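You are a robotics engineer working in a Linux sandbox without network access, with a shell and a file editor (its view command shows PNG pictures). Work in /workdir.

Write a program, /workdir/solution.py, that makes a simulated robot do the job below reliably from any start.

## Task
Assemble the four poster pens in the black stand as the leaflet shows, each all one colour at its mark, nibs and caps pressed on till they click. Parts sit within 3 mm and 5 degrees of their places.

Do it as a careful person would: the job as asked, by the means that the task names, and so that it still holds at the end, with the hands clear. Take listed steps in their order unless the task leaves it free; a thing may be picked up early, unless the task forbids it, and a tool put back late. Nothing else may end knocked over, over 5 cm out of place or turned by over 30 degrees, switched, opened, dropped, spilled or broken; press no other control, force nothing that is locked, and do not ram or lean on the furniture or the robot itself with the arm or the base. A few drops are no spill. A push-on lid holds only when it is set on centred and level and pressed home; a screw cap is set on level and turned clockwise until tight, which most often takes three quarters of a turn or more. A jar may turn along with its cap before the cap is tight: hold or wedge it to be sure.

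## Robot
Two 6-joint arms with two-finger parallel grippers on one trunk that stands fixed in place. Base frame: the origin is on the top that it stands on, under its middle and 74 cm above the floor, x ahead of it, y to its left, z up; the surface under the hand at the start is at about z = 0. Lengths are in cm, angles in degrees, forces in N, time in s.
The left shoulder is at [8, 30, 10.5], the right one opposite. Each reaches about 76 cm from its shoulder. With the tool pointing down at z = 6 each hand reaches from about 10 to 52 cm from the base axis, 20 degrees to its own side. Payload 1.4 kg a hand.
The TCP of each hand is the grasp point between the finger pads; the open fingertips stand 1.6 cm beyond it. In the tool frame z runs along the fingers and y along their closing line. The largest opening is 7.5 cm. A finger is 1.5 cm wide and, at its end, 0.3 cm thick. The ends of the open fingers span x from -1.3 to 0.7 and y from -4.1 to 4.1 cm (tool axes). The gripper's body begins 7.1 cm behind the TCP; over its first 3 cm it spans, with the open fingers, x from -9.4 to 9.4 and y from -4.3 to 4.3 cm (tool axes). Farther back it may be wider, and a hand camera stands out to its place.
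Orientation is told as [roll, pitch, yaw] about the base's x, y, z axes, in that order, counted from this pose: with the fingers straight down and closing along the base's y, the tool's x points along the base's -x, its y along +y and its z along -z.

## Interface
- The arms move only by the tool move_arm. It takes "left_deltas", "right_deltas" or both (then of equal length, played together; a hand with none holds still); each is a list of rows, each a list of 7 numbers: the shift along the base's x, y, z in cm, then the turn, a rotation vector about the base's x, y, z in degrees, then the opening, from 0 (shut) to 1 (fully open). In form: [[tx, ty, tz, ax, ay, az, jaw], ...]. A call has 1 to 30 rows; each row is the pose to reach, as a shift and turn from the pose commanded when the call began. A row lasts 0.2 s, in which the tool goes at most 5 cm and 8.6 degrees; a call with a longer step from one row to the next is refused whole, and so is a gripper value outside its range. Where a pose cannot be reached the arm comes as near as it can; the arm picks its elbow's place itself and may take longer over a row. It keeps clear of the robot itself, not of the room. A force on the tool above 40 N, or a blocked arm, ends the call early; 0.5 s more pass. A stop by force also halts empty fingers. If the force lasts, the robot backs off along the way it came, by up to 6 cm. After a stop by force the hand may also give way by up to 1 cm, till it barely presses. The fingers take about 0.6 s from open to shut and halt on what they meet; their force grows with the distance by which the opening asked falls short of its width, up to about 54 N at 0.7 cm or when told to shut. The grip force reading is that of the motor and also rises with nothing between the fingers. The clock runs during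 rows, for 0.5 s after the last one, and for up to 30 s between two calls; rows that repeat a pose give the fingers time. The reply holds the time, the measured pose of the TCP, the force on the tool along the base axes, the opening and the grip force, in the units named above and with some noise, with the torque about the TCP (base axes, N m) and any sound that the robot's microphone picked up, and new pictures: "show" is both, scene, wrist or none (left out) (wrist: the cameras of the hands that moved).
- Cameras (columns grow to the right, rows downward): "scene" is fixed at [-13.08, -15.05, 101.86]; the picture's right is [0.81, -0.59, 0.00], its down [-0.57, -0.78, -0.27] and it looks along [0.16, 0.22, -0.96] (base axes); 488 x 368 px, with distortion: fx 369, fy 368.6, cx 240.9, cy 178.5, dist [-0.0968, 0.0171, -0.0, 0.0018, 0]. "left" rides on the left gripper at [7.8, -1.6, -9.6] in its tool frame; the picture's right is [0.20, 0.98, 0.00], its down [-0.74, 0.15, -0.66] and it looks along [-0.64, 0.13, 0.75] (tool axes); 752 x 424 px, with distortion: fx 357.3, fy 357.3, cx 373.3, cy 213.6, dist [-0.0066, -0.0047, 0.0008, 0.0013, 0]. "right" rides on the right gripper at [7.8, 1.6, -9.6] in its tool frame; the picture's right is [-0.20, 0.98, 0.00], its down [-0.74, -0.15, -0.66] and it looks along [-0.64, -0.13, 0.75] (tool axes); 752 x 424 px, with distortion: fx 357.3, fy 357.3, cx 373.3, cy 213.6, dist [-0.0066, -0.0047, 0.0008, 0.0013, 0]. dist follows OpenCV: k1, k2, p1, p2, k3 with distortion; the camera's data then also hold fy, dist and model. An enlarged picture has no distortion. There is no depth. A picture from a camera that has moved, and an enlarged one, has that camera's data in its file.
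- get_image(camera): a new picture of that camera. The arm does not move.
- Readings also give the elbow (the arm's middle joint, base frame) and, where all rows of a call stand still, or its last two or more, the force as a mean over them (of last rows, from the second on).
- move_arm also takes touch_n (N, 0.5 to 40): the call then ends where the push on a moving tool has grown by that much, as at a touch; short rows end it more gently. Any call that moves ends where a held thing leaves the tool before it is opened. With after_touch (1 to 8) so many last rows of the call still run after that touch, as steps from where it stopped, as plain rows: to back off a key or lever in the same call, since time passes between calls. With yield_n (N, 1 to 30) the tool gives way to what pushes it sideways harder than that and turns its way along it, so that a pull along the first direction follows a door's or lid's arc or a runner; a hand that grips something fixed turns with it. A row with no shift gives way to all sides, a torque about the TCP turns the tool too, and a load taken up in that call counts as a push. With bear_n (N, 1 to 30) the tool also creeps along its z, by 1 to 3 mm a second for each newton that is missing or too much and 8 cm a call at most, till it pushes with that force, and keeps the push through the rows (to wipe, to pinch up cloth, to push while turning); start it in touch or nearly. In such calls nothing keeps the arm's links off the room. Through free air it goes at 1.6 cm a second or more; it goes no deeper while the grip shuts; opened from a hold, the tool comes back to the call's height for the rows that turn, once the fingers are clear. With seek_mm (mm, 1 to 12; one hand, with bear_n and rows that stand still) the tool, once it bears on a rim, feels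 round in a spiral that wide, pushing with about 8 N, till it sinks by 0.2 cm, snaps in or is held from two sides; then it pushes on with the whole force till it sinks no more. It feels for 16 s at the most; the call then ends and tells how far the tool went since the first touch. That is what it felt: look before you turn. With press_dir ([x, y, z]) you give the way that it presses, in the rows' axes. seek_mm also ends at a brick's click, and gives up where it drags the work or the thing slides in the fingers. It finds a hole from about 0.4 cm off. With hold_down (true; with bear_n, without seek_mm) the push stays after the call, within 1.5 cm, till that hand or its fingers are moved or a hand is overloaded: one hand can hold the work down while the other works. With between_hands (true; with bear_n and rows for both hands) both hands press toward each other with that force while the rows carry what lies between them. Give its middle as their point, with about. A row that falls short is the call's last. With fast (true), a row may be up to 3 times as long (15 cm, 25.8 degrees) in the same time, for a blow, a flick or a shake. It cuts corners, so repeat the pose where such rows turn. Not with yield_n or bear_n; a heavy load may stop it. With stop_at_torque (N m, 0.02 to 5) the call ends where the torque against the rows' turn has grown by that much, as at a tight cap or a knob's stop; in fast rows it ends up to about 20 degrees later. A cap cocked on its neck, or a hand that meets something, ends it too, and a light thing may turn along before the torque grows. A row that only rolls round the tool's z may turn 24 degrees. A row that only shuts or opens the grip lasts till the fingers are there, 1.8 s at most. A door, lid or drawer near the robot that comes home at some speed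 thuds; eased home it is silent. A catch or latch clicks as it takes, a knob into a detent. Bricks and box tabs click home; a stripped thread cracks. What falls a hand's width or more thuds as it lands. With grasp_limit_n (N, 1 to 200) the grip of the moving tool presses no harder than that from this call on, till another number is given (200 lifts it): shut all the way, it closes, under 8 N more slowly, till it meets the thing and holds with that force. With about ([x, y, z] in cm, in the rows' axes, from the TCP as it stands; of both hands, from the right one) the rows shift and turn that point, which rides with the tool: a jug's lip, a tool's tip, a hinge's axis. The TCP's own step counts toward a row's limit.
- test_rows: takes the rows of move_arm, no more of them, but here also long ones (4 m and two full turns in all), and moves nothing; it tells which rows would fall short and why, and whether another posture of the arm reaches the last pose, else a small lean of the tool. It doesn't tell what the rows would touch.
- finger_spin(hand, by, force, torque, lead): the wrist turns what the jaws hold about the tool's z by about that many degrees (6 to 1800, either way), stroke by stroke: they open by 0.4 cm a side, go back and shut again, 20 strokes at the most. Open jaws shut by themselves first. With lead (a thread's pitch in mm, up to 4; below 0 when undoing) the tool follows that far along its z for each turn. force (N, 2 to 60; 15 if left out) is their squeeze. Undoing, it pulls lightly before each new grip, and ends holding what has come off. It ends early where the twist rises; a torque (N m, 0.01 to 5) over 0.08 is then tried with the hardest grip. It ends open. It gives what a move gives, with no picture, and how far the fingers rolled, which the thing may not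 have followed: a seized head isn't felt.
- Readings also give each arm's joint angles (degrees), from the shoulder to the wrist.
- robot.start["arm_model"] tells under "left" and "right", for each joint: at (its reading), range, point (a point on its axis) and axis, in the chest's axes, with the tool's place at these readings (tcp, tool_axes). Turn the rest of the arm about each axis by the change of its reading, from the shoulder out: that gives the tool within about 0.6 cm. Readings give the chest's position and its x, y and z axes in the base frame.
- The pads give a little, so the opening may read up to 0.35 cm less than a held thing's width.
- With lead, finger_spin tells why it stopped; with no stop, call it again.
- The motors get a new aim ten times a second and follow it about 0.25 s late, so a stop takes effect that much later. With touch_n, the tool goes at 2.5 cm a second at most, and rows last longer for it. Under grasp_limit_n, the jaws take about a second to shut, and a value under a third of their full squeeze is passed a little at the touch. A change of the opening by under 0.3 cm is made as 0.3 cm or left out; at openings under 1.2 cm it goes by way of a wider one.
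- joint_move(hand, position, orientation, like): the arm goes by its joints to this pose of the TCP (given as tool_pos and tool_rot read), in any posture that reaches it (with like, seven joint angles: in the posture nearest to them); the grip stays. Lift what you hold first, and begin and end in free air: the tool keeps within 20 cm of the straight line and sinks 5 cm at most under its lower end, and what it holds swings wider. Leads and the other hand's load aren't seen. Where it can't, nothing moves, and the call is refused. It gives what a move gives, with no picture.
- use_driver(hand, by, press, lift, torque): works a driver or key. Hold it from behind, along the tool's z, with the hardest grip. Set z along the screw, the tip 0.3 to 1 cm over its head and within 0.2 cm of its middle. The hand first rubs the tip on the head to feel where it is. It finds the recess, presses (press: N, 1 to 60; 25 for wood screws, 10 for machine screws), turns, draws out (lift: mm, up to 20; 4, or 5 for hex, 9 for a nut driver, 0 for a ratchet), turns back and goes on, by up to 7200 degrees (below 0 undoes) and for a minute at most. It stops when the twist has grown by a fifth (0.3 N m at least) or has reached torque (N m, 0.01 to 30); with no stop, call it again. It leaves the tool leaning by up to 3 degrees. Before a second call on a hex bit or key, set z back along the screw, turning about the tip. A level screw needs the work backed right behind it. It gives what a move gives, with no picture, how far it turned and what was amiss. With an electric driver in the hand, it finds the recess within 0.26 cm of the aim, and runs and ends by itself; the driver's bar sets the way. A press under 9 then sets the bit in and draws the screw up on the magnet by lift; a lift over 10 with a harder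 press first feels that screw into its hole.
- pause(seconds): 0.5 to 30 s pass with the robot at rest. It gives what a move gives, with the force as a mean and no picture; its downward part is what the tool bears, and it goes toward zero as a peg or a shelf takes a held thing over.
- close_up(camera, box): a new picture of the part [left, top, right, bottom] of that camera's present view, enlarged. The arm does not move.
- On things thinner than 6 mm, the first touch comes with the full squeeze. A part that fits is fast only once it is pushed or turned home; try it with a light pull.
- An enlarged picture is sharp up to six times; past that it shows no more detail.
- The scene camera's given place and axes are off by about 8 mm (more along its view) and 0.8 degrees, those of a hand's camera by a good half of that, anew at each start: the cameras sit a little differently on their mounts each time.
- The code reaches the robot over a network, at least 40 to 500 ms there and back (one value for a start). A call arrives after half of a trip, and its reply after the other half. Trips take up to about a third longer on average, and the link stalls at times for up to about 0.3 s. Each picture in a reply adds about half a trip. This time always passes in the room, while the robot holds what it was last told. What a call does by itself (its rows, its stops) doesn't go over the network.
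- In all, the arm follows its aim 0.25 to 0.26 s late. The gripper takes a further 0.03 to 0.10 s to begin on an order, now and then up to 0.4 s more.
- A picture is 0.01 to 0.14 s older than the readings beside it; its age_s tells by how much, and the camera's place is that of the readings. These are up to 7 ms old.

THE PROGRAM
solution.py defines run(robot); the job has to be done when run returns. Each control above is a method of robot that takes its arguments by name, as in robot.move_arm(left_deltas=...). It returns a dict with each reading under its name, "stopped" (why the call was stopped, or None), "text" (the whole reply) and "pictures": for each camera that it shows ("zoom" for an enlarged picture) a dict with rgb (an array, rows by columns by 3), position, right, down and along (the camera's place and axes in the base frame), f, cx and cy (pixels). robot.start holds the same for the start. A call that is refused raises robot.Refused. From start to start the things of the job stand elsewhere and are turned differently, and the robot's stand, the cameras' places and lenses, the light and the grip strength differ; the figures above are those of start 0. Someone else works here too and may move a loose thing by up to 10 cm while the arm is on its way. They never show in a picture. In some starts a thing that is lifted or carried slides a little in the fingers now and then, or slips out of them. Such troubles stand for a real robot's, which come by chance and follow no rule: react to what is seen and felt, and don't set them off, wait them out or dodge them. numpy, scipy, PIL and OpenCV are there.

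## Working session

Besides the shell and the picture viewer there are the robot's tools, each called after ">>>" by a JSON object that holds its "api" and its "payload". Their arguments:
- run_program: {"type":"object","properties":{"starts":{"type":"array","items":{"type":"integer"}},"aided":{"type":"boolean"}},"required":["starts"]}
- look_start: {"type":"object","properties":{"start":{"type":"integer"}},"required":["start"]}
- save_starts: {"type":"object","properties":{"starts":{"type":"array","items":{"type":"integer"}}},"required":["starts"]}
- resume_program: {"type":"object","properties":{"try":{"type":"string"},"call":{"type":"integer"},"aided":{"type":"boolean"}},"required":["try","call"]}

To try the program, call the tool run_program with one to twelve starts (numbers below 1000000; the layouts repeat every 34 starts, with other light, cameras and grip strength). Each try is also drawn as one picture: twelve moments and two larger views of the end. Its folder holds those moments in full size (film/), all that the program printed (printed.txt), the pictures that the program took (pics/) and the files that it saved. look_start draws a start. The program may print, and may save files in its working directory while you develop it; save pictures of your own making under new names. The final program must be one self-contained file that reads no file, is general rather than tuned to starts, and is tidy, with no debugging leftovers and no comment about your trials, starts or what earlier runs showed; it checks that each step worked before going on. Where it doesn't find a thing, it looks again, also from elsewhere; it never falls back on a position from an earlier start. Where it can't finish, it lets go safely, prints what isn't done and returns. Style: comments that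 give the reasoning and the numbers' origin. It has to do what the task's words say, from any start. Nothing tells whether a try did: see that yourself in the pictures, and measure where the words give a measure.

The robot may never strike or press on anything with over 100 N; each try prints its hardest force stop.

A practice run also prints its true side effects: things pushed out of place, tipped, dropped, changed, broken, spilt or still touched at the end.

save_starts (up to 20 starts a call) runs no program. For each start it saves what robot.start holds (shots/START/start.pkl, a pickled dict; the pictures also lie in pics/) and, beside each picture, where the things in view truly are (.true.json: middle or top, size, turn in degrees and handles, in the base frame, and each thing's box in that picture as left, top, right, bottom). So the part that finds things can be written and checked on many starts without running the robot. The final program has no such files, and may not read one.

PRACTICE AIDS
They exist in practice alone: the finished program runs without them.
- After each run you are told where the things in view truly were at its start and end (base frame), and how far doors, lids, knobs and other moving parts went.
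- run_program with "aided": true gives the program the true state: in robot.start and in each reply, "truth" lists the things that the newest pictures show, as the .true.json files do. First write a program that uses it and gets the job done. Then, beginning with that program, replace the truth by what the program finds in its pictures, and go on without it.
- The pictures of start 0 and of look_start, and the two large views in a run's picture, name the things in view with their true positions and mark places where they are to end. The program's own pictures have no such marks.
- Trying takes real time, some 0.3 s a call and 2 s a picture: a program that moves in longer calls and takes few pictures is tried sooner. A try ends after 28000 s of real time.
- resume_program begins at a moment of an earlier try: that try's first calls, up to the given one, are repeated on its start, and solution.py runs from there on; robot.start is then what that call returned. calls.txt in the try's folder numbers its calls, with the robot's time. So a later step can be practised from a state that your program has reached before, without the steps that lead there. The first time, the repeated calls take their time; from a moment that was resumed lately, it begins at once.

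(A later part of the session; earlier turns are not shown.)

View /workdir/tmp/a.png

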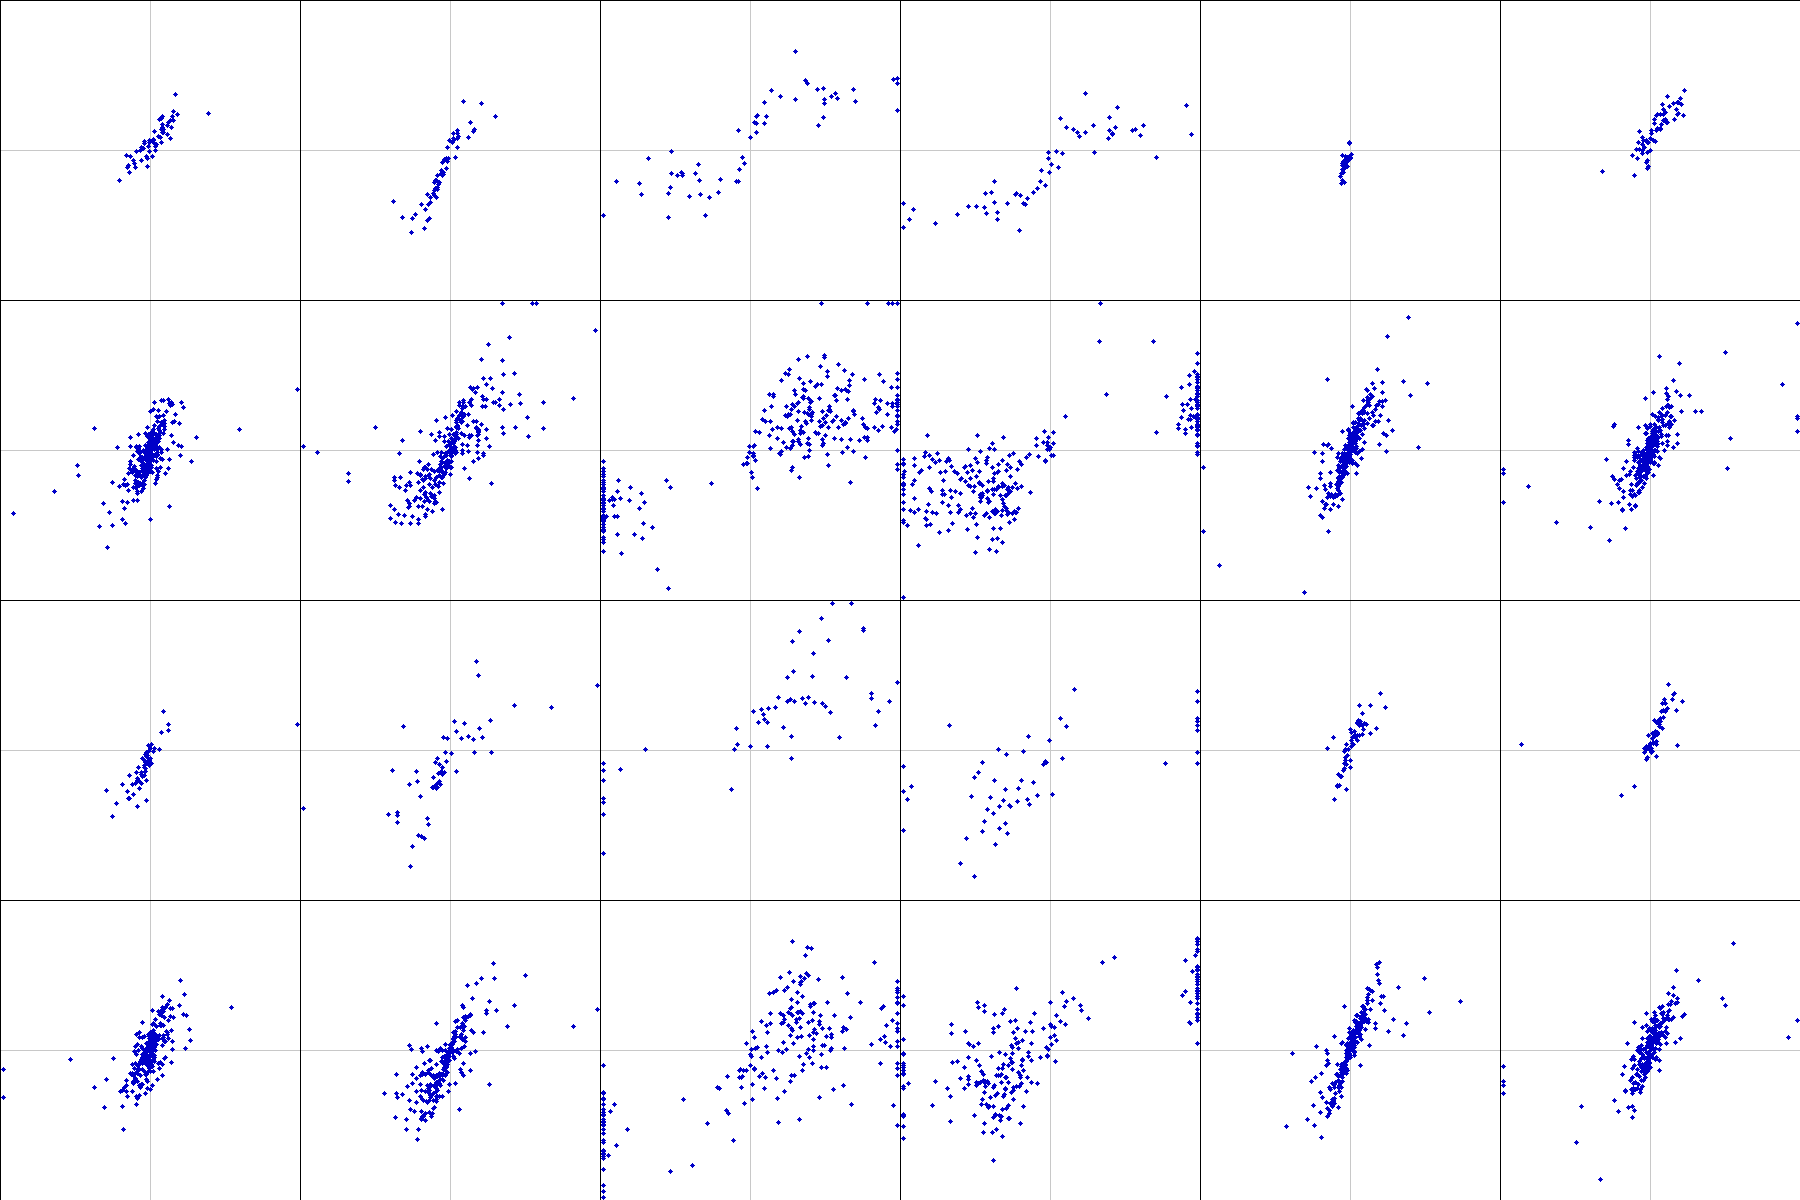

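```bash
cd /workdir && ls -la src dev && wc -l src/*.py dev/*.py && cat src/10_geom.py src/20_space.py
```

```text
dev:
total 92
drwxr-xr-x  2 agent agent 4096 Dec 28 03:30 .
drwxr-xr-x 10 agent agent 4096 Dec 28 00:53 ..
-rw-r--r--  1 agent agent 4512 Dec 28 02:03 ana.py
-rw-r--r--  1 agent agent 4521 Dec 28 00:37 base.py
-rw-r--r--  1 agent agent  119 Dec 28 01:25 blob.py
-rwxr-xr-x  1 agent agent  236 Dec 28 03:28 brief.sh
-rw-r--r--  1 agent agent 2646 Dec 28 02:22 common.py
-rw-r--r--  1 agent agent 1301 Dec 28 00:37 e1.py
-rw-r--r--  1 agent agent 1833 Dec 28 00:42 e2.py
-rw-r--r--  1 agent agent 1894 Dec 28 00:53 e3.py
-rw-r--r--  1 agent agent  733 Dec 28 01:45 e4.py
-rw-r--r--  1 agent agent 1864 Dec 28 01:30 e5.py
-rw-r--r--  1 agent agent  671 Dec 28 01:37 e6.py
-rw-r--r--  1 agent agent  300 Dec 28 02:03 e7.py
-rw-r--r--  1 agent agent  877 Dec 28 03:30 e8.py
-rw-r--r--  1 agent agent  283 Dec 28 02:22 ed.py
-rw-r--r--  1 agent agent  616 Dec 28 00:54 fake.py
-rw-r--r--  1 agent agent  810 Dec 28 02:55 full.py
-rwxr-xr-x  1 agent agent  106 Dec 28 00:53 mk.sh
-rw-r--r--  1 agent agent 2930 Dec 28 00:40 off.py
-rw-r--r--  1 agent agent  355 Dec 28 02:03 shots.py

src:
total 144
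drwxr-xr-x  2 agent agent  4096 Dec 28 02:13 .
drwxr-xr-x 10 agent agent  4096 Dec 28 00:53 ..
-rw-r--r--  1 agent agent  6252 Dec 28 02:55 10_geom.py
-rw-r--r--  1 agent agent  8291 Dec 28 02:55 20_space.py
-rw-r--r--  1 agent agent  9859 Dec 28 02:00 30_view.py
-rw-r--r--  1 agent agent  9166 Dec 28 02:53 35_colour.py
-rw-r--r--  1 agent agent  6714 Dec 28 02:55 40_arm.py
-rw-r--r--  1 agent agent  5331 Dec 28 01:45 45_calib.py
-rw-r--r--  1 agent agent  7919 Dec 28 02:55 50_parts.py
-rw-r--r--  1 agent agent 13250 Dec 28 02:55 55_find.py
-rw-r--r--  1 agent agent 17455 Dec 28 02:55 60_cell.py
-rw-r--r--  1 agent agent  8869 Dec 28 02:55 70_grips.py
-rw-r--r--  1 agent agent 18510 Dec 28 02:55 80_job.py
   157 src/10_geom.py
   168 src/20_space.py
   194 src/30_view.py
   182 src/35_colour.py
   131 src/40_arm.py
   100 src/45_calib.py
   127 src/50_parts.py
   223 src/55_find.py
   306 src/60_cell.py
   144 src/70_grips.py
   352 src/80_job.py
    67 dev/ana.py
    79 dev/base.py
     2 dev/blob.py
    37 dev/common.py
    25 dev/e1.py
    34 dev/e2.py
    31 dev/e3.py
    10 dev/e4.py
    29 dev/e5.py
     8 dev/e6.py
     9 dev/e7.py
    15 dev/e8.py
     8 dev/ed.py
    12 dev/fake.py
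    13 dev/full.py
    53 dev/off.py
     9 dev/shots.py
  2525 total
import contextlib
import itertools

import cv2
import numpy as np
from scipy.optimize import least_squares
from scipy.spatial.transform import Rotation

# ------------------------------------------------------------------------------------------------
# Poses (4 x 4 matrices; cm and degrees throughout)
# ------------------------------------------------------------------------------------------------

X, Y, Z = np.eye(3)


def pose(rotation=np.eye(3), place=(0, 0, 0)):
    rotation, place = np.asarray(rotation, float), np.asarray(place, float)
    out = np.zeros(np.broadcast_shapes(rotation.shape[:-2], place.shape[:-1]) + (4, 4))
    out[..., :3, :3], out[..., :3, 3], out[..., 3, 3] = rotation, place, 1
    return out


def shift(place):
    return pose(place=place)


def turn(axis, degrees):
    """Pose(s) turned about the coordinate axis 0, 1 or 2."""
    angle = np.radians(degrees)
    out = np.zeros(np.shape(angle) + (4, 4)) + np.eye(4)
    i, j = (axis + 1) % 3, (axis + 2) % 3
    out[..., i, i] = out[..., j, j] = np.cos(angle)
    out[..., j, i], out[..., i, j] = np.sin(angle), -np.sin(angle)
    return out


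def inverse(a):
    return np.linalg.inv(a)


def carry(a, points):
    """Points (n x 3) taken through the pose(s) a."""
    return np.asarray(points, float) @ np.swapaxes(a[..., :3, :3], -1, -2) + a[..., None, :3, 3]


def twist(six):
    """The pose of a shift and a rotation vector."""
    six = np.asarray(six, float)
    return pose(Rotation.from_rotvec(six[..., 3:], degrees=True).as_matrix(), six[..., :3])


def untwist(a):
    return np.concatenate([a[..., :3, 3], Rotation.from_matrix(a[..., :3, :3]).as_rotvec(degrees=True)], -1)


def step_between(a, b):
    """Shift and turn, both in base axes, that lead from pose a to pose b."""
    return untwist(pose(b[..., :3, :3] @ np.swapaxes(a[..., :3, :3], -1, -2), b[..., :3, 3] - a[..., :3, 3]))


def stepped(a, six):
    """The pose a after such a shift and turn."""
    move = twist(six)
    return pose(move[..., :3, :3] @ a[..., :3, :3], a[..., :3, 3] + move[..., :3, 3])


def length(v):
    return np.linalg.norm(v, axis=-1)


def unit(v):
    return v / np.maximum(length(v), 1e-12)[..., None]


def angle_between(u, v):
    return np.degrees(np.arccos(np.clip((unit(u) * unit(v)).sum(-1), -1, 1)))


def along(axis, place):
    """A pose at place whose z is the given axis and whose y is level."""
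    axis = unit(np.asarray(axis, float))
    heading = np.degrees(np.arctan2(axis[..., 1], axis[..., 0]))
    return shift(place) @ turn(2, heading) @ turn(1, angle_between(axis, Z))


def grid(*axes):
    return np.stack(np.meshgrid(*axes, indexing="ij"), -1).reshape(-1, len(axes)).astype(float)


# ------------------------------------------------------------------------------------------------
# The arms' kinematics. Lengths and ranges are those of robot.start["arm_model"], with the joints
# counted alike for both arms: heading, shoulder, elbow, wrist pitch, wrist side tilt, roll.
# ------------------------------------------------------------------------------------------------

SIDES = {"left": 1, "right": -1}
FINGERS_DOWN = pose(np.diag([-1.0, 1.0, -1.0]))
UPPER_ARM, FOREARM, WRIST = 26.4, np.hypot(24.5, 6.0), 7.4
FOREARM_BEND = np.degrees(np.arctan2(6.0, 24.5))
WRIST_TO_TCP = np.array([4.4, 0, 16.63])
# The wrist's side tilt stays 10 degrees short of its range, where it is singular; the heading keeps
# the arms off what is behind the robot.
JOINT_RANGE = np.array([[-125, 125], [-60, 100], [25, 175], [-88, 88], [-78, 78], [-118, 118]], float)
# Servo stiffness in N cm per degree: 80 and 10 N m/rad, measured by pressing on the table.
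STIFFNESS = np.radians([8000, 8000, 8000, 1000, 1000, 1000])
# What the links bend beyond the reading, in degrees per N cm, measured with the hand cameras.
GIVE = np.array([3, 3, 3, 35, 40, 40]) * 1e-4


def links(side, q):
    """The frames after each of the six joints, and the tool's frame."""
    q = np.asarray(q, float)
    heading = shift([6, 30 * SIDES[side], 10.5]) @ turn(2, q[..., 0])
    shoulder = heading @ shift([2, 0, 0]) @ turn(1, q[..., 1])
    elbow = shoulder @ shift([0, 0, UPPER_ARM]) @ turn(1, q[..., 2] - FOREARM_BEND)
    pitch = elbow @ shift([0, 0, FOREARM]) @ turn(1, q[..., 3] + FOREARM_BEND - 180)
    tilt = pitch @ shift([0, 0, -WRIST]) @ turn(0, q[..., 4])
    roll = tilt @ turn(2, q[..., 5])
    return heading, shoulder, elbow, pitch, tilt, roll, roll @ FINGERS_DOWN @ shift(WRIST_TO_TCP)


def forward(side, q):
    return links(side, q)[-1]


def backward(side, tool):
    """Joint angles for the tool pose(s); NaN where it is out of reach."""
    wrist = tool[..., :3, 3] - tool[..., :3, :3] @ WRIST_TO_TCP - [6, 30 * SIDES[side], 10.5]
    heading = np.degrees(np.arctan2(wrist[..., 1], wrist[..., 0]))
    m = turn(2, -heading) @ tool @ FINGERS_DOWN
    pitch = np.arctan2(m[..., 0, 2], m[..., 2, 2]) + np.pi
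    out = np.hypot(wrist[..., 0], wrist[..., 1]) - 2 - WRIST * np.sin(pitch)
    up = wrist[..., 2] - WRIST * np.cos(pitch)
    cosine = (out**2 + up**2 - UPPER_ARM**2 - FOREARM**2) / (2 * UPPER_ARM * FOREARM)
    bend = np.arccos(np.where(abs(cosine) < 1, cosine, np.nan))
    shoulder = np.arctan2(out, up) - np.arctan2(FOREARM * np.sin(bend), UPPER_ARM + FOREARM * np.cos(bend))
    elbow = bend + np.radians(FOREARM_BEND)
    angles = [np.radians(heading), shoulder, elbow, pitch - shoulder - elbow,
              -np.arcsin(np.clip(m[..., 1, 2], -1, 1)), np.arctan2(m[..., 1, 0], m[..., 1, 1])]
    return np.degrees(np.stack(angles, -1))


def joint_room(q):
    """Degrees left to the nearest end of a joint's range."""
    return np.nan_to_num(np.minimum(q - JOINT_RANGE[:, 0], JOINT_RANGE[:, 1] - q), nan=-99).min(-1)


def torques(frames, point, force):
    """The joint torques (N cm) with which the arm exerts this force at this point."""
    return np.stack([(f[..., :3, axis] * np.cross(point - f[..., :3, 3], force)).sum(-1)
                     for f, axis in zip(frames, (2, 1, 1, 1, 0, 2))], -1)


def sag(q):
    """How far the joints give under the hand's weight (about 12 N, 6 cm past the wrist), unread."""
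    frames = links("left", q)
    return -GIVE * torques(frames, carry(frames[5], [[0, 0, -6]])[..., 0, :], 12 * Z)


# ------------------------------------------------------------------------------------------------
# Clearance and path planning. The arm is a cloud of balls (x, y, z, radius); the room is boxes and
# rods with a signed distance. The hand's shape was measured in pictures of it from the side.
# ------------------------------------------------------------------------------------------------

FINGER_FRONT = 0.6  # tool x of the fingers' straight edge, on the camera's side
FINGER_Z = np.array([1.6, 1.45, 1.0, 0.0, -1.0, -1.5, -2.0, -3.0, -4.0, -5.0, -5.3, -6.2])
FINGER_BACK = np.array([-0.65, -0.8, -1.2, -2.05, -3.0, -3.45, -3.9, -4.95, -6.3, -8.7, -9.5, -9.5])
FINGER_THICK = np.array([0.2, 0.29, 0.38, 0.55, 0.72, 0.88, 1.09, 1.5, 1.91, 2.32, 2.45, 2.45])
FINGERTIP, FULL_OPENING = np.array([0, 0, 1.6]), 7.5


def finger_at(z):
    """Back edge and thickness of a finger at the tool's z."""
    return np.interp(-z, -FINGER_Z, FINGER_BACK), np.interp(-z, -FINGER_Z, FINGER_THICK)


def ball_chain(start, end, radius, count):
    return np.c_[np.linspace(start, end, count), np.full(count, radius)]


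def hand_balls(side, opening):
    balls = []
    for z in (1.6, 1.0, 0.3, -0.5, -1.4, -2.3, -3.2, -4.2, -5.2, -6.2):
        back, thick = finger_at(z)
        across = np.linspace(back, FINGER_FRONT, int((FINGER_FRONT - back) / (0.9 if z > -2 else 1.6)) + 2)
        depths = (0, thick) if z > -4.5 else (thick,)
        balls += [(x, s * (opening / 2 + d), z, 0) for x in across for s in (-1, 1) for d in depths]
    rail = np.c_[grid([-8.3, -6.3, -4.4, -2.5, -0.8], [-3.3, -1.1, 1.1, 3.3], [-7.3]), np.full(20, 1.2)]
    camera = np.array([8.7, -1.8 * SIDES[side], -10.8])
    return np.vstack([balls, rail, ball_chain([-4.4, 0, -10], [-4.4, 0, -19], 3.1, 5),
                      ball_chain([-8, 0, -9.5], [-8, 0, -10], 2.0, 1),
                      ball_chain([-1, 0, -12.4], camera, 0.9, 7), ball_chain(camera, camera, 2.0, 1)])


LINK_BALLS = {1: ball_chain([0, 0, 13], [0, 0, UPPER_ARM], 3.6, 5),
              2: np.vstack([ball_chain([-4, 0, 0], [0, 0, FOREARM], 3.6, 8), [[-1, 0, 0, 5.5]]]),
              3: np.array([[6.5, 0, -WRIST, 3.6], [3, 0, -3, 3.6]])}


def arm_balls(frames, hand):
    """Centres and radii of all balls of an arm; those of the hand come first."""
    sets = [(frames[-1], hand)] + [(frames[k], balls) for k, balls in LINK_BALLS.items()]
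    return (np.concatenate([carry(frame, balls[:, :3]) for frame, balls in sets], -2),
            np.concatenate([balls[:, 3] for _, balls in sets]))


class Box:
    colour = None

    def __init__(self, middle, size, margin=0.0):
        self.pose, self.into, self.half, self.margin = middle, inverse(middle), np.asarray(size) / 2, margin
        self.middle, self.span = middle[:3, 3], length(self.half) + margin

    def distance(self, points):
        out = abs(points @ self.into[:3, :3].T + self.into[:3, 3]) - self.half
        return length(np.maximum(out, 0)) + np.minimum(out.max(-1), 0) - self.margin


class Rod:
    """A cylinder with flat ends."""

    def __init__(self, start, end, radius, colour=None):
        start, end = np.asarray(start, float), np.asarray(end, float)
        self.middle, self.axis, self.half = (start + end) / 2, unit(end - start), length(end - start) / 2
        self.radius, self.span, self.colour = radius, np.hypot(self.half, radius), colour

    def distance(self, points):
        offset = points - self.middle
        lengthwise = offset @ self.axis
        across = np.sqrt(np.maximum((offset**2).sum(-1) - lengthwise**2, 0)) - self.radius
        beyond = abs(lengthwise) - self.half
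        return np.hypot(np.maximum(across, 0), np.maximum(beyond, 0)) + np.minimum(np.maximum(across, beyond), 0)


def robot_body():
    """The mast, which leans back, and the arms' feet."""
    solids = [Rod([0, 0, 0], [0, 0, 9], 5.0), Rod([0, 0, 8], [-22, 0, 85], 3.2)]
    for y in (30, -30):
        solids += [Box(shift([5.6, y, 0.2]), (8, 20.5, 0.6)), Rod([6, y, 0], [6, y, 14], 4.6)]
    return solids


class Space:
    """Clearance of one arm, with a given opening and what it holds, among fixed solids."""

    FAR = 3.0  # more clearance than this is of no interest

    def __init__(self, arm, opening, solids, loaded):
        self.arm, self.solids = arm, solids
        self.hand = np.vstack([hand_balls(arm.side, opening)] + ([arm.part.shape.balls(arm.held)] if loaded else []))

    def clearance(self, q, fingertips=True):
        q = np.atleast_2d(q)
        room = np.full(len(q), -9.0)
        valid = np.flatnonzero(joint_room(q) > 0)
        for first in range(0, len(valid), 200):
            chunk = valid[first:first + 200]
            room[chunk] = self._clearance(q[chunk], self.hand if fingertips else self.hand[self.hand[:, 2] < -1.5])
        return room

    def _clearance(self, q, hand):
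        frames = self.arm.true_links(q)
        centres, radii = arm_balls(frames, hand)
        centres = centres.astype(np.float32)
        gaps = centres[..., 2] - radii
        low, high = (centres - radii[:, None]).min(1), (centres + radii[:, None]).max(1)
        hand_low, hand_high = centres[:, :len(hand)].min(1) - 3.1, centres[:, :len(hand)].max(1) + 3.1
        room = np.minimum(gaps.min(1), self.FAR)
        for solid in self.solids:
            for part, (a, b) in ((slice(len(hand)), (hand_low, hand_high)),
                                 (slice(len(hand), None), (low, high))):
                near = length(solid.middle - np.clip(solid.middle, a, b)) < solid.span + room
                if near.any():
                    gap = (solid.distance(centres[near, part]) - radii[part]).min(1)
                    room[near] = np.minimum(room[near], gap)
        # The hand against its own upper arm; the robot itself keeps about 0.7 cm off that.
        upper = carry(inverse(frames[1]), centres[:, :len(hand)])
        own = Rod([0, 0, -1], [0, 0, UPPER_ARM], 4.8).distance(upper) - radii[:len(hand)]
        return np.minimum(room, own.min(1))

    def sweep(self, a, b):
        """Joint poses from a to b, about a centimetre of the hand's travel apart."""
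        travel = length((b - a) * [0.7, 0.7, 0.6, 0.45, 0.35, 0.22])
        return np.linspace(a, b, int(travel) + 2)

    def path(self, start, goal, random):
        """Way points from start to goal by two random trees, or None."""
        ends = np.array([start, goal])
        end_room = self.clearance(ends)

        def free(a, b):
            # 1.5 cm covers the arm's lag at speed; near a tight end, that end's clearance has to do.
            q = self.sweep(a, b)
            apart = abs(q[:, None] - ends).max(-1)
            need = np.minimum(1.5, (end_room - 0.1 + 0.08 * np.maximum(apart - 2, 0)).min(1))
            return all((self.clearance(q[k::4]) >= need[k::4]).all() for k in range(min(4, len(q))))

        def branch(tree, k):
            return [] if k < 0 else branch(tree, tree[k][1]) + [tree[k][0]]

        way = [start, goal] if free(start, goal) else None
        trees = [[(start, -1)], [(goal, -1)]]
        for count in range(0 if way else 500):
            mine, other = trees[count % 2], trees[1 - count % 2]
            # Most ways lead over the things, so the samples lean towards a raised, bent-back arm.
            aim = ends[count % 2] + random.uniform(0, 1) * (ends[1 - count % 2] - ends[count % 2])
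            aim = aim + ([0, -6, -14, -14, 0, 0] + random.normal(size=6) * 12) * random.uniform(0.3, 1.5 + count / 100)
            aim = np.clip(aim, JOINT_RANGE[:, 0] + 2, JOINT_RANGE[:, 1] - 2)
            k = int(np.argmin([length(node - aim) for node, _ in mine]))
            aim = mine[k][0] + (aim - mine[k][0]) * min(1, random.uniform(10, 60) / length(aim - mine[k][0]))
            if not free(mine[k][0], aim):
                continue
            mine.append((aim, k))
            j = int(np.argmin([length(node - aim) for node, _ in other]))
            if free(aim, other[j][0]):
                way = branch(mine, len(mine) - 1) + branch(other, j)[::-1]
                way = way[::-1] if count % 2 else way
                break
        k = 0
        while way and k < len(way) - 2:
            if free(way[k], way[k + 2]):
                del way[k + 1]
            else:
                k += 1
        return way
```

```bash
cd /workdir && cat src/30_view.py src/35_colour.py
```

```text
# ------------------------------------------------------------------------------------------------
# Pictures, and fitting a known shape to their edges
# ------------------------------------------------------------------------------------------------

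GAMMA = 1.8
COLOURS = ("red", "yellow", "green", "blue")


def nominal_mount(side):
    """The hand camera in the tool frame, as the robot's description gives it."""
    s = SIDES[side]
    axes = np.array([[0.203 * s, 0.979, 0], [-0.739, 0.153 * s, -0.657], [-0.643, 0.133 * s, 0.754]]).T
    return pose(Rotation.from_matrix(axes).as_matrix(), [7.82, -1.63 * s, -9.62])


class Lens:
    def __init__(self, picture):
        self.f = np.array([picture["f"], picture.get("fy", picture["f"])])
        self.centre = np.array([picture["cx"], picture["cy"]])
        self.dist = np.asarray(picture.get("dist", np.zeros(5)), float)
        self.size = np.array(picture["rgb"].shape[1::-1])

    def pixels(self, points):
        """Where points of the camera's frame appear; far outside if they are behind it."""
        xy = np.clip(points[..., :2] / np.maximum(points[..., 2:], 1e-3), -1.6, 1.6)
        if self.dist.any():
            k1, k2, p1, p2, k3 = self.dist
            r2, cross = (xy**2).sum(-1, keepdims=True), 2 * xy[..., :1] * xy[..., 1:]
            xy = xy * (1 + r2 * (k1 + r2 * (k2 + r2 * k3))) + cross * [p1, p2] + (r2 + 2 * xy**2) * [p2, p1]
        return xy * self.f + self.centre

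    def inside(self, px, border=2):
        return ((px >= border) & (px <= self.size - 1 - border)).all(-1)


def behind_hand(points, eye, opening, margin=0.12):
    """Which points of the tool frame the fingers or the rail hide from the camera at eye."""
    depth = np.maximum(points[..., 2:] - eye[2], 1e-6)
    # Each ray is tested where it passes the fingers' front face, and at fixed heights.
    front = eye[2] + depth * (eye[0] - FINGER_FRONT) / np.maximum(eye[0] - points[..., :1], 1e-6)
    z = np.concatenate([np.clip(front, -6.2, 1.6), 0 * front + np.linspace(1.6 + margin, -6.2, 24)], -1)
    back, thick = finger_at(z)
    share = (z - eye[2]) / depth
    x = eye[0] + share * (points[..., :1] - eye[0])
    y = abs(eye[1] + share * (points[..., 1:2] - eye[1])) - opening / 2
    solid = (x < FINGER_FRONT + margin) & (x > back - margin) & (y > -margin) & (y < thick + margin)
    solid[..., -1] |= (x[..., -1] < FINGER_FRONT - 2.6) & (y[..., -1] < 2.6)
    return (solid & (share < 1)).any(-1) | (points[..., 2] < -6)


class View(Lens):
    """A hand camera's picture with the arm's readings, placed by the arm's calibration."""

    def __init__(self, picture, arm):
        super().__init__(picture)
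        self.arm, self.q, self.opening = arm, arm.q.copy(), arm.opening
        self.rgb, self.white = picture["rgb"], arm.white
        self.zoom = self.f[0] / arm.lens.f[0]
        self._smooth = self._light = self._shares = None
        self.place()

    def place(self):
        frames = self.arm.true_links(self.q)
        self.tool, self.upper_arm = frames[6], Rod(*carry(frames[1], [-4 * Z, UPPER_ARM * Z]), 6.5)
        self.camera = self.tool @ self.arm.mount

    @property
    def smooth(self):
        if self._smooth is None:
            self._smooth = cv2.GaussianBlur(self.rgb.astype(np.float32), (0, 0), 0.8)
        return self._smooth

    @property
    def light(self):
        """The picture in linear light, where blur spreads an edge evenly to both sides."""
        if self._light is None:
            self._light = cv2.GaussianBlur(np.float32(np.arange(256) ** GAMMA)[self.rgb], (0, 0), 0.8)
        return self._light

    def eye_in(self, at):
        return carry(inverse(at), self.camera[None, :3, 3])[0]

    def project(self, points):
        into = inverse(self.camera)
        return self.pixels(points @ into[:3, :3].T + into[:3, 3])

    def sees(self, points, solids=(), margin=0.12):
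        """Which points are in the picture and hidden neither by the arm nor by these solids."""
        into = inverse(self.tool)
        seen = self.inside(self.project(points))
        seen &= ~behind_hand(points @ into[:3, :3].T + into[:3, 3], self.arm.mount[:3, 3], self.opening, margin)
        return seen & ~in_shadow(points, self.camera[:3, 3], [self.upper_arm, *solids], margin)


def in_shadow(points, eye, solids, margin):
    """Which points have one of the solids between them and the eye (by marching along the rays)."""
    flat = points.reshape(-1, 3)
    hidden = np.zeros(len(flat), bool)
    way, far = unit(eye - flat), length(eye - flat)
    for solid in solids:
        closest = np.clip(((solid.middle - flat) * way).sum(-1), 0, far)
        near = np.flatnonzero(~hidden & (length(flat + way * closest[:, None] - solid.middle) < solid.span + margin))
        gone = np.maximum(closest[near] - solid.span, 3 * margin + 0.1)
        for _ in range(24):
            if not len(near):
                break
            gap = solid.distance(flat[near] + way[near] * gone[:, None])
            hidden[near[gap < margin]] = True
            gone = gone + np.maximum(gap, 0.15)
            on = (gap >= margin) & (gone < np.minimum(far[near], closest[near] + solid.span))
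            near, gone = near[on], gone[on]
    return hidden.reshape(points.shape[:-1])


def sample(image, px):
    """The image at sub-pixel places (any shape of n x m x 2, or n x 2)."""
    flat = px.reshape(-1, 2).astype(np.float32)
    padded = np.resize(flat, (len(flat) // 1000 + 1, 1000, 2))
    values = cv2.remap(image, padded, None, cv2.INTER_LINEAR, borderMode=cv2.BORDER_REPLICATE)
    return values.reshape((-1,) + image.shape[2:])[:len(flat)].reshape(px.shape[:-1] + image.shape[2:])


def find_edges(view, px, normal, reach, suits=None):
    """The best edge across each outline point: its offset in pixels and its weight (0 to 1).

    suits(inner, outer) rates the colours on the two sides of a candidate."""
    half = int(np.ceil(reach)) + 4
    offsets = np.arange(-half - 4, half + 0.1, 0.5)
    places = px[:, None] + normal[:, None] * offsets[:, None]
    lengthwise = normal[:, None, ::-1] * [1.5, -1.5]
    light = sum(sample(view.light, places + k * lengthwise) for k in (-1, 0, 1)) / 3
    profile = light ** (1 / GAMMA)
    slope = length(profile[:, 2:] - profile[:, :-2])[:, 4:-4]
    offsets, inner, outer = offsets[5:-5], profile[:, :-10], profile[:, 10:]
    # Contrast counts against the brightness, so that edges in the shade are found too.
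    contrast = slope / (8 + 0.06 * length(profile[:, 5:-5]))
    merit = contrast / (contrast + 0.5) * (1 if suits is None else suits(inner, outer))
    peak = (slope >= np.roll(slope, 1, 1)) & (slope >= np.roll(slope, -1, 1)) & (abs(offsets) <= reach)
    best = np.argmax(merit * peak * np.exp(-0.5 * (offsets / reach) ** 2), 1)
    rows = np.arange(len(px))
    close = abs(offsets - offsets[best, None]) <= 2.5
    rise = (light[:, 2:] - light[:, :-2])[:, 4:-4]
    slope = (rise * unit(rise[rows, best, None])).sum(-1) * close
    share = np.maximum(slope - 0.6 * slope.max(1, keepdims=True), 0) + 1e-9 * close
    weight = (merit * peak)[rows, best]
    return (share * offsets).sum(1) / share.sum(1), np.clip((weight - 0.12) / 0.45, 0, 1)


class Fit:
    """A fitted pose, its covariance (in its own axes) and the share of its outline that was found."""

    def __init__(self, at, covariance, found, count):
        self.pose, self.covariance, self.found, self.count = at, covariance, found, count


def fit_outline(views, outline, start, spread, reach, prior=None):
    """Moves a pose till the outline lies on the pictures' edges.

    outline(view, pose) gives the visible edge points, their tangents and outward directions (all
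    in the shape's frame), and a colour test. spread is how far (cm and degrees, own axes) the pose
    may be from prior; reach is how far the edges may be at first, in cm."""
    at, prior = start, start if prior is None else prior
    stiffness = np.diag(1 / np.asarray(spread, float) ** 2)
    information, found, count = stiffness, 0.0, 0
    for shrink in (1, 1, 0.6, 0.35, 0.2, 0.1, 0):
        rows, misses, weights, windows = [], [], [], []
        for view in views:
            points, tangents, outward, suits = outline(view, at)
            if not len(points):
                continue
            into = inverse(view.camera) @ at
            px = view.pixels(carry(into, points))
            normal = unit(view.pixels(carry(into, points + 0.01 * tangents)) - px)[:, ::-1] * [1, -1]
            normal *= np.sign(((view.pixels(carry(into, points + 0.01 * outward)) - px) * normal).sum(1))[:, None]
            window = np.clip(shrink * reach * view.f[0] / np.median(carry(into, points)[:, 2]), 2.0, 45)
            miss, weight = find_edges(view, px, normal, window, suits)
            nudged = view.pixels(carry(into @ twist(0.001 * np.eye(6)), points))
            rows.append((((nudged - px) * normal).sum(-1) / 0.001).T)
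            misses.append(miss), weights.append(weight), windows.append(np.full(len(px), window))
        if not rows:
            break
        rows, misses, weights, windows = map(np.concatenate, (rows, misses, weights, windows))
        drift, move = untwist(inverse(prior) @ at), np.zeros(6)
        for scale in (1, 0.5, 0.3, 0.25, 0.25):
            left = misses - rows @ move
            # Neighbouring edge points share their errors, so each counts as if good to 1.5 pixels.
            trust = weights / (1 + (left / (scale * windows + 0.2)) ** 2) ** 2 / 1.5**2
            information = (rows.T * trust) @ rows + stiffness
            move = np.linalg.solve(information, (rows.T * trust) @ misses - stiffness @ drift)
        at = at @ twist(move)
        found, count = np.mean((abs(misses - rows @ move) < 1.2) & (weights > 0.15)), len(misses)
    return Fit(at, np.linalg.inv(information), found, count)


# Hue (degrees), its tolerance and the least saturation of the four colours once the light's cast is
# taken out. Yellow needs the most saturation, to tell it from the wooden racks (hue 30, 0.2 to 0.5).
HUES = np.float32([0, 50, 130, 220])
HUE_TOLERANCE = np.float32([17, 14, 28, 24])
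LEAST_SATURATION = np.float32([0.42, 0.52, 0.33, 0.33])
CLIPPED = 247
TINTS = unit(np.array([[2.0, -1, -1], [1, 1, -2], [-1, 2, -1], [-1, 0, 1]]))  # the colours' directions from grey


def ramp(value, low, high):
    return np.clip((value - low) / (high - low), 0, 1)


def white_of(rgb):
    """The light's colour: the table and the leaflet are grey and fill most of any picture."""
    pixels = rgb[::6, ::6].reshape(-1, 3).astype(float)
    top, low = pixels.max(1), pixels.min(1)
    grey = (top > 70) & (top < 245) & (low > 0.62 * top)
    return np.median(pixels[grey] / top[grey, None], 0) if grey.sum() > 300 else None


def hsv_of(rgb, white):
    """Hue, saturation and value without the light's cast. Channels that sunlight has clipped are put
    back as in grey, or in a hue of 40 degrees, between those of wood and yellow."""
    clipped = np.moveaxis(rgb > CLIPPED, -1, 0)
    red, green, blue = np.moveaxis(np.asarray(rgb, np.float32) / np.float32(white) / 255, -1, 0)
    blue = np.maximum(blue, clipped[2] * np.minimum(red, green))
    green = np.maximum(green, clipped[1] * clipped[0] * blue)
    red = np.maximum(red, clipped[0] * (green + np.float32(0.48) * (green - blue)))
    return cv2.cvtColor(np.stack([red, green, blue], -1).reshape(1, -1, 3), cv2.COLOR_RGB2HSV).reshape(rgb.shape)


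def colour_shares(rgb, white):
    """How well each pixel matches each of the four colours (last axis, 0 to 1)."""
    hsv = hsv_of(rgb, white)
    off_hue = abs((hsv[..., :1] - HUES + 180) % 360 - 180) / HUE_TOLERANCE
    shares = (ramp(off_hue, 1.25, 0.75) * ramp(hsv[..., 1:2] - LEAST_SATURATION, -0.08, 0.08)
              * ramp(hsv[..., 2:] * hsv[..., 1:2], 0.035, 0.08)).astype(np.float32)
    # In the sun yellow bleaches to white, so glare may or may not be yellow.
    shares[..., 1] = np.maximum(shares[..., 1], 0.45 * (rgb[..., :2].min(-1) > CLIPPED))
    return shares


def shares_of(view):
    if view._shares is None:
        view._shares = colour_shares(view.smooth, view.white)
    return view._shares


def brighter_outside(inner, outer):
    return ramp(outer.sum(-1) / (inner.sum(-1) + 1), 1.0, 1.25)


def finger_outline(view, _at=None):
    """The fingers' outer edges and tips, in the tool frame."""
    z = np.r_[np.linspace(1.4, 0, 12), np.linspace(-0.25, -4.8, 22)]
    points, tangents, outward = [], [], []
    for s in (-1, 1):
        edge, next_edge = (np.c_[np.full(len(z), FINGER_FRONT), s * (view.opening / 2 + finger_at(at)[1]), at]
                           for at in (z, z - 0.01))
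        points += [edge, [[FINGER_FRONT - 0.08, s * (view.opening / 2 + y), 1.58] for y in (0.08, 0.11, 0.14, 0.17)]]
        tangents += [unit(next_edge - edge), [Y] * 4]
        outward += [[s * Y] * len(z), [Z] * 4]
    return np.vstack(points), np.vstack(tangents), np.vstack(outward), brighter_outside


def find_mount(views):
    """Where the camera sits on the hand (it is up to 1.3 cm off), from the fingers in its pictures."""
    shifts = grid(*[np.arange(-1.56, 1.6, 0.12)] * 3)
    score = np.zeros(len(shifts))
    for view in views:
        points, tangents, outward, _ = finger_outline(view)
        into = inverse(view.arm.mount)
        px = view.pixels(carry(into, points))
        normal = unit(view.pixels(carry(into, points + 0.01 * tangents)) - px)[:, ::-1] * [1, -1]
        normal *= np.sign(((view.pixels(carry(into, points + 0.01 * outward)) - px) * normal).sum(1))[:, None]
        light = cv2.GaussianBlur(np.log(view.smooth.max(-1) + 20), (0, 0), 1.8 * view.zoom)
        slopes = np.dstack(np.gradient(light)[::-1]) * view.zoom
        moved = view.pixels(carry(into, points + shifts[:, None]))
        score += (np.clip((sample(slopes, moved) * normal).sum(-1), -0.04, 0.06) * view.inside(moved)).mean(1)
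    tool = views[0].tool
    fit = fit_outline(views, finger_outline, tool @ shift(shifts[score.argmax()]), [0.5] * 3 + [0.3] * 3, 0.15, tool)
    return inverse(fit.pose) @ views[0].camera, fit.found


# ------------------------------------------------------------------------------------------------
# The stand. Its frame lies on the table under its middle, x along the row, the marks towards -y.
# The measures come from enlarged pictures of it.
# ------------------------------------------------------------------------------------------------

STAND_SIZE = np.array([19.95, 7.16, 3.7])
SLOT_X = np.array([-7.5, -2.5, 2.5, 7.5])
HOLE_Y, HOLE_RADIUS = 0.41, 0.945
MARK_Y, MARK_SIZE, MARK_TOP = -2.19, np.array([2.783, 1.79]), 3.85


def rectangle(middle, size, count):
    """Points along a level rectangle's sides, with tangents and outward directions."""
    outward = np.repeat([X, Y, -X, -Y], count, 0)
    tangents = np.cross(Z, outward)
    lengthwise = np.tile(np.linspace(-0.88, 0.88, count), 4)[:, None]
    return middle + (outward + lengthwise * tangents) * np.r_[np.asarray(size) / 2, 0], tangents, outward


def circle(middle, radius, count):
    angles = 2 * np.pi * np.arange(count) / count
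    outward = np.c_[np.cos(angles), np.sin(angles), np.zeros(count)]
    return middle + radius * outward, np.cross(Z, outward), outward


def stand_outline(solids=()):
    """For fit_outline; solids are what may hide parts of the stand."""

    def outline(view, at):
        eye = view.eye_in(at)
        pieces, kinds = [], []
        for colour, x in enumerate(SLOT_X):
            pieces += [rectangle([x, MARK_Y, MARK_TOP], MARK_SIZE, 9), circle([x, HOLE_Y, STAND_SIZE[2]], HOLE_RADIUS, 24)]
            kinds += [colour] * 36 + [-1] * 24
        points, tangents, outward = rectangle([0, 0, STAND_SIZE[2]], STAND_SIZE[:2], 24)
        points[((eye - points) * outward).sum(1) > 0, 2] = 0
        pieces.append((points, tangents, outward))
        points, tangents, outward = (np.vstack(part) for part in zip(*pieces))
        seen = view.sees(carry(at, points), solids, 0.15)
        kinds = np.array(kinds + [-1] * 96)[seen]

        def suits(inner, outer):
            rows = np.arange(len(kinds))
            own = colour_shares(inner, view.white)[rows, :, kinds] * ramp(inner.max(-1) / (outer.max(-1) + 1), 1, 1.3)
            return np.where(kinds[:, None] >= 0, own, brighter_outside(inner, outer))

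        return points[seen], tangents[seen], outward[seen], suits

    return outline


def blobs(view, least=25):
    """For each colour, the middles and areas of its patches in the picture."""
    found = []
    for colour in range(4):
        _, _, stats, middles = cv2.connectedComponentsWithStats((shares_of(view)[..., colour] > 0.5).astype(np.uint8))
        big = [k for k in np.argsort(-stats[:, 4]) if k and stats[k, 4] >= least][:12]
        found.append(middles[big])
    return found


def on_plane(view, px, height):
    """The points at this height that lie behind these pixels (the slight distortion is ignored)."""
    rays = np.c_[(px - view.centre) / view.f, np.ones(len(px))] @ view.camera[:3, :3].T
    eye = view.camera[:3, 3]
    return eye + rays * ((height - eye[2]) / np.minimum(rays[:, 2], -1e-3))[:, None]


def find_stand(view):
    """Looks for the stand anywhere in a picture, even before the arm is calibrated."""
    spots = [on_plane(view, px, MARK_TOP) for px in blobs(view)]
    on_mark = np.vstack([grid([x - 0.9, x, x + 0.9], [MARK_Y - 0.4, MARK_Y + 0.4], [0]) for x in SLOT_X])
    black = np.vstack([grid([-5, 0, 5], [MARK_Y, HOLE_Y, 2.4], [0]), grid(SLOT_X, [HOLE_Y, 2.4], [0])])
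    grey = np.median(view.smooth.max(-1))
    best, best_score = None, 0.6
    for i, j in itertools.combinations(range(4), 2):
        for a, b in itertools.product(spots[i], spots[j]):
            # An arm that is 2 cm off in height makes things look up to a fifth larger or smaller.
            scale = length(b - a) / (SLOT_X[j] - SLOT_X[i])
            if not 0.78 < scale < 1.3:
                continue
            heading = turn(2, np.degrees(np.arctan2(*(b - a)[1::-1])))
            places = carry(shift(a) @ heading, scale * (np.vstack([on_mark, black]) - [SLOT_X[i], MARK_Y, 0]))
            seen, px = view.sees(places), view.project(places)
            match = sample(shares_of(view), px[:24])[np.arange(24), np.repeat(range(4), 6)] * seen[:24]
            dark = ramp(sample(view.smooth, px[24:]).max(-1) / grey, 1.0, 0.8)[seen[24:]]
            score = match.sum() / max(seen[:24].sum(), 20) * dark.sum() / max(len(dark), 8)
            if score > best_score:
                # Undo the scale by sliding the stand along the line of sight.
                eye, middle = view.camera[:3, 3], carry(shift(a) @ heading, [[-scale * SLOT_X[i], -scale * MARK_Y, 0]])[0]
                best, best_score = shift(eye + (middle - eye) / scale - MARK_TOP * Z) @ heading, score
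    if best is None:
        return None
    fit = fit_outline([view], stand_outline(), best, [1.5] * 3 + [5] * 3, 0.7)
    return fit if fit.found > 0.5 and fit.count > 120 else None
```

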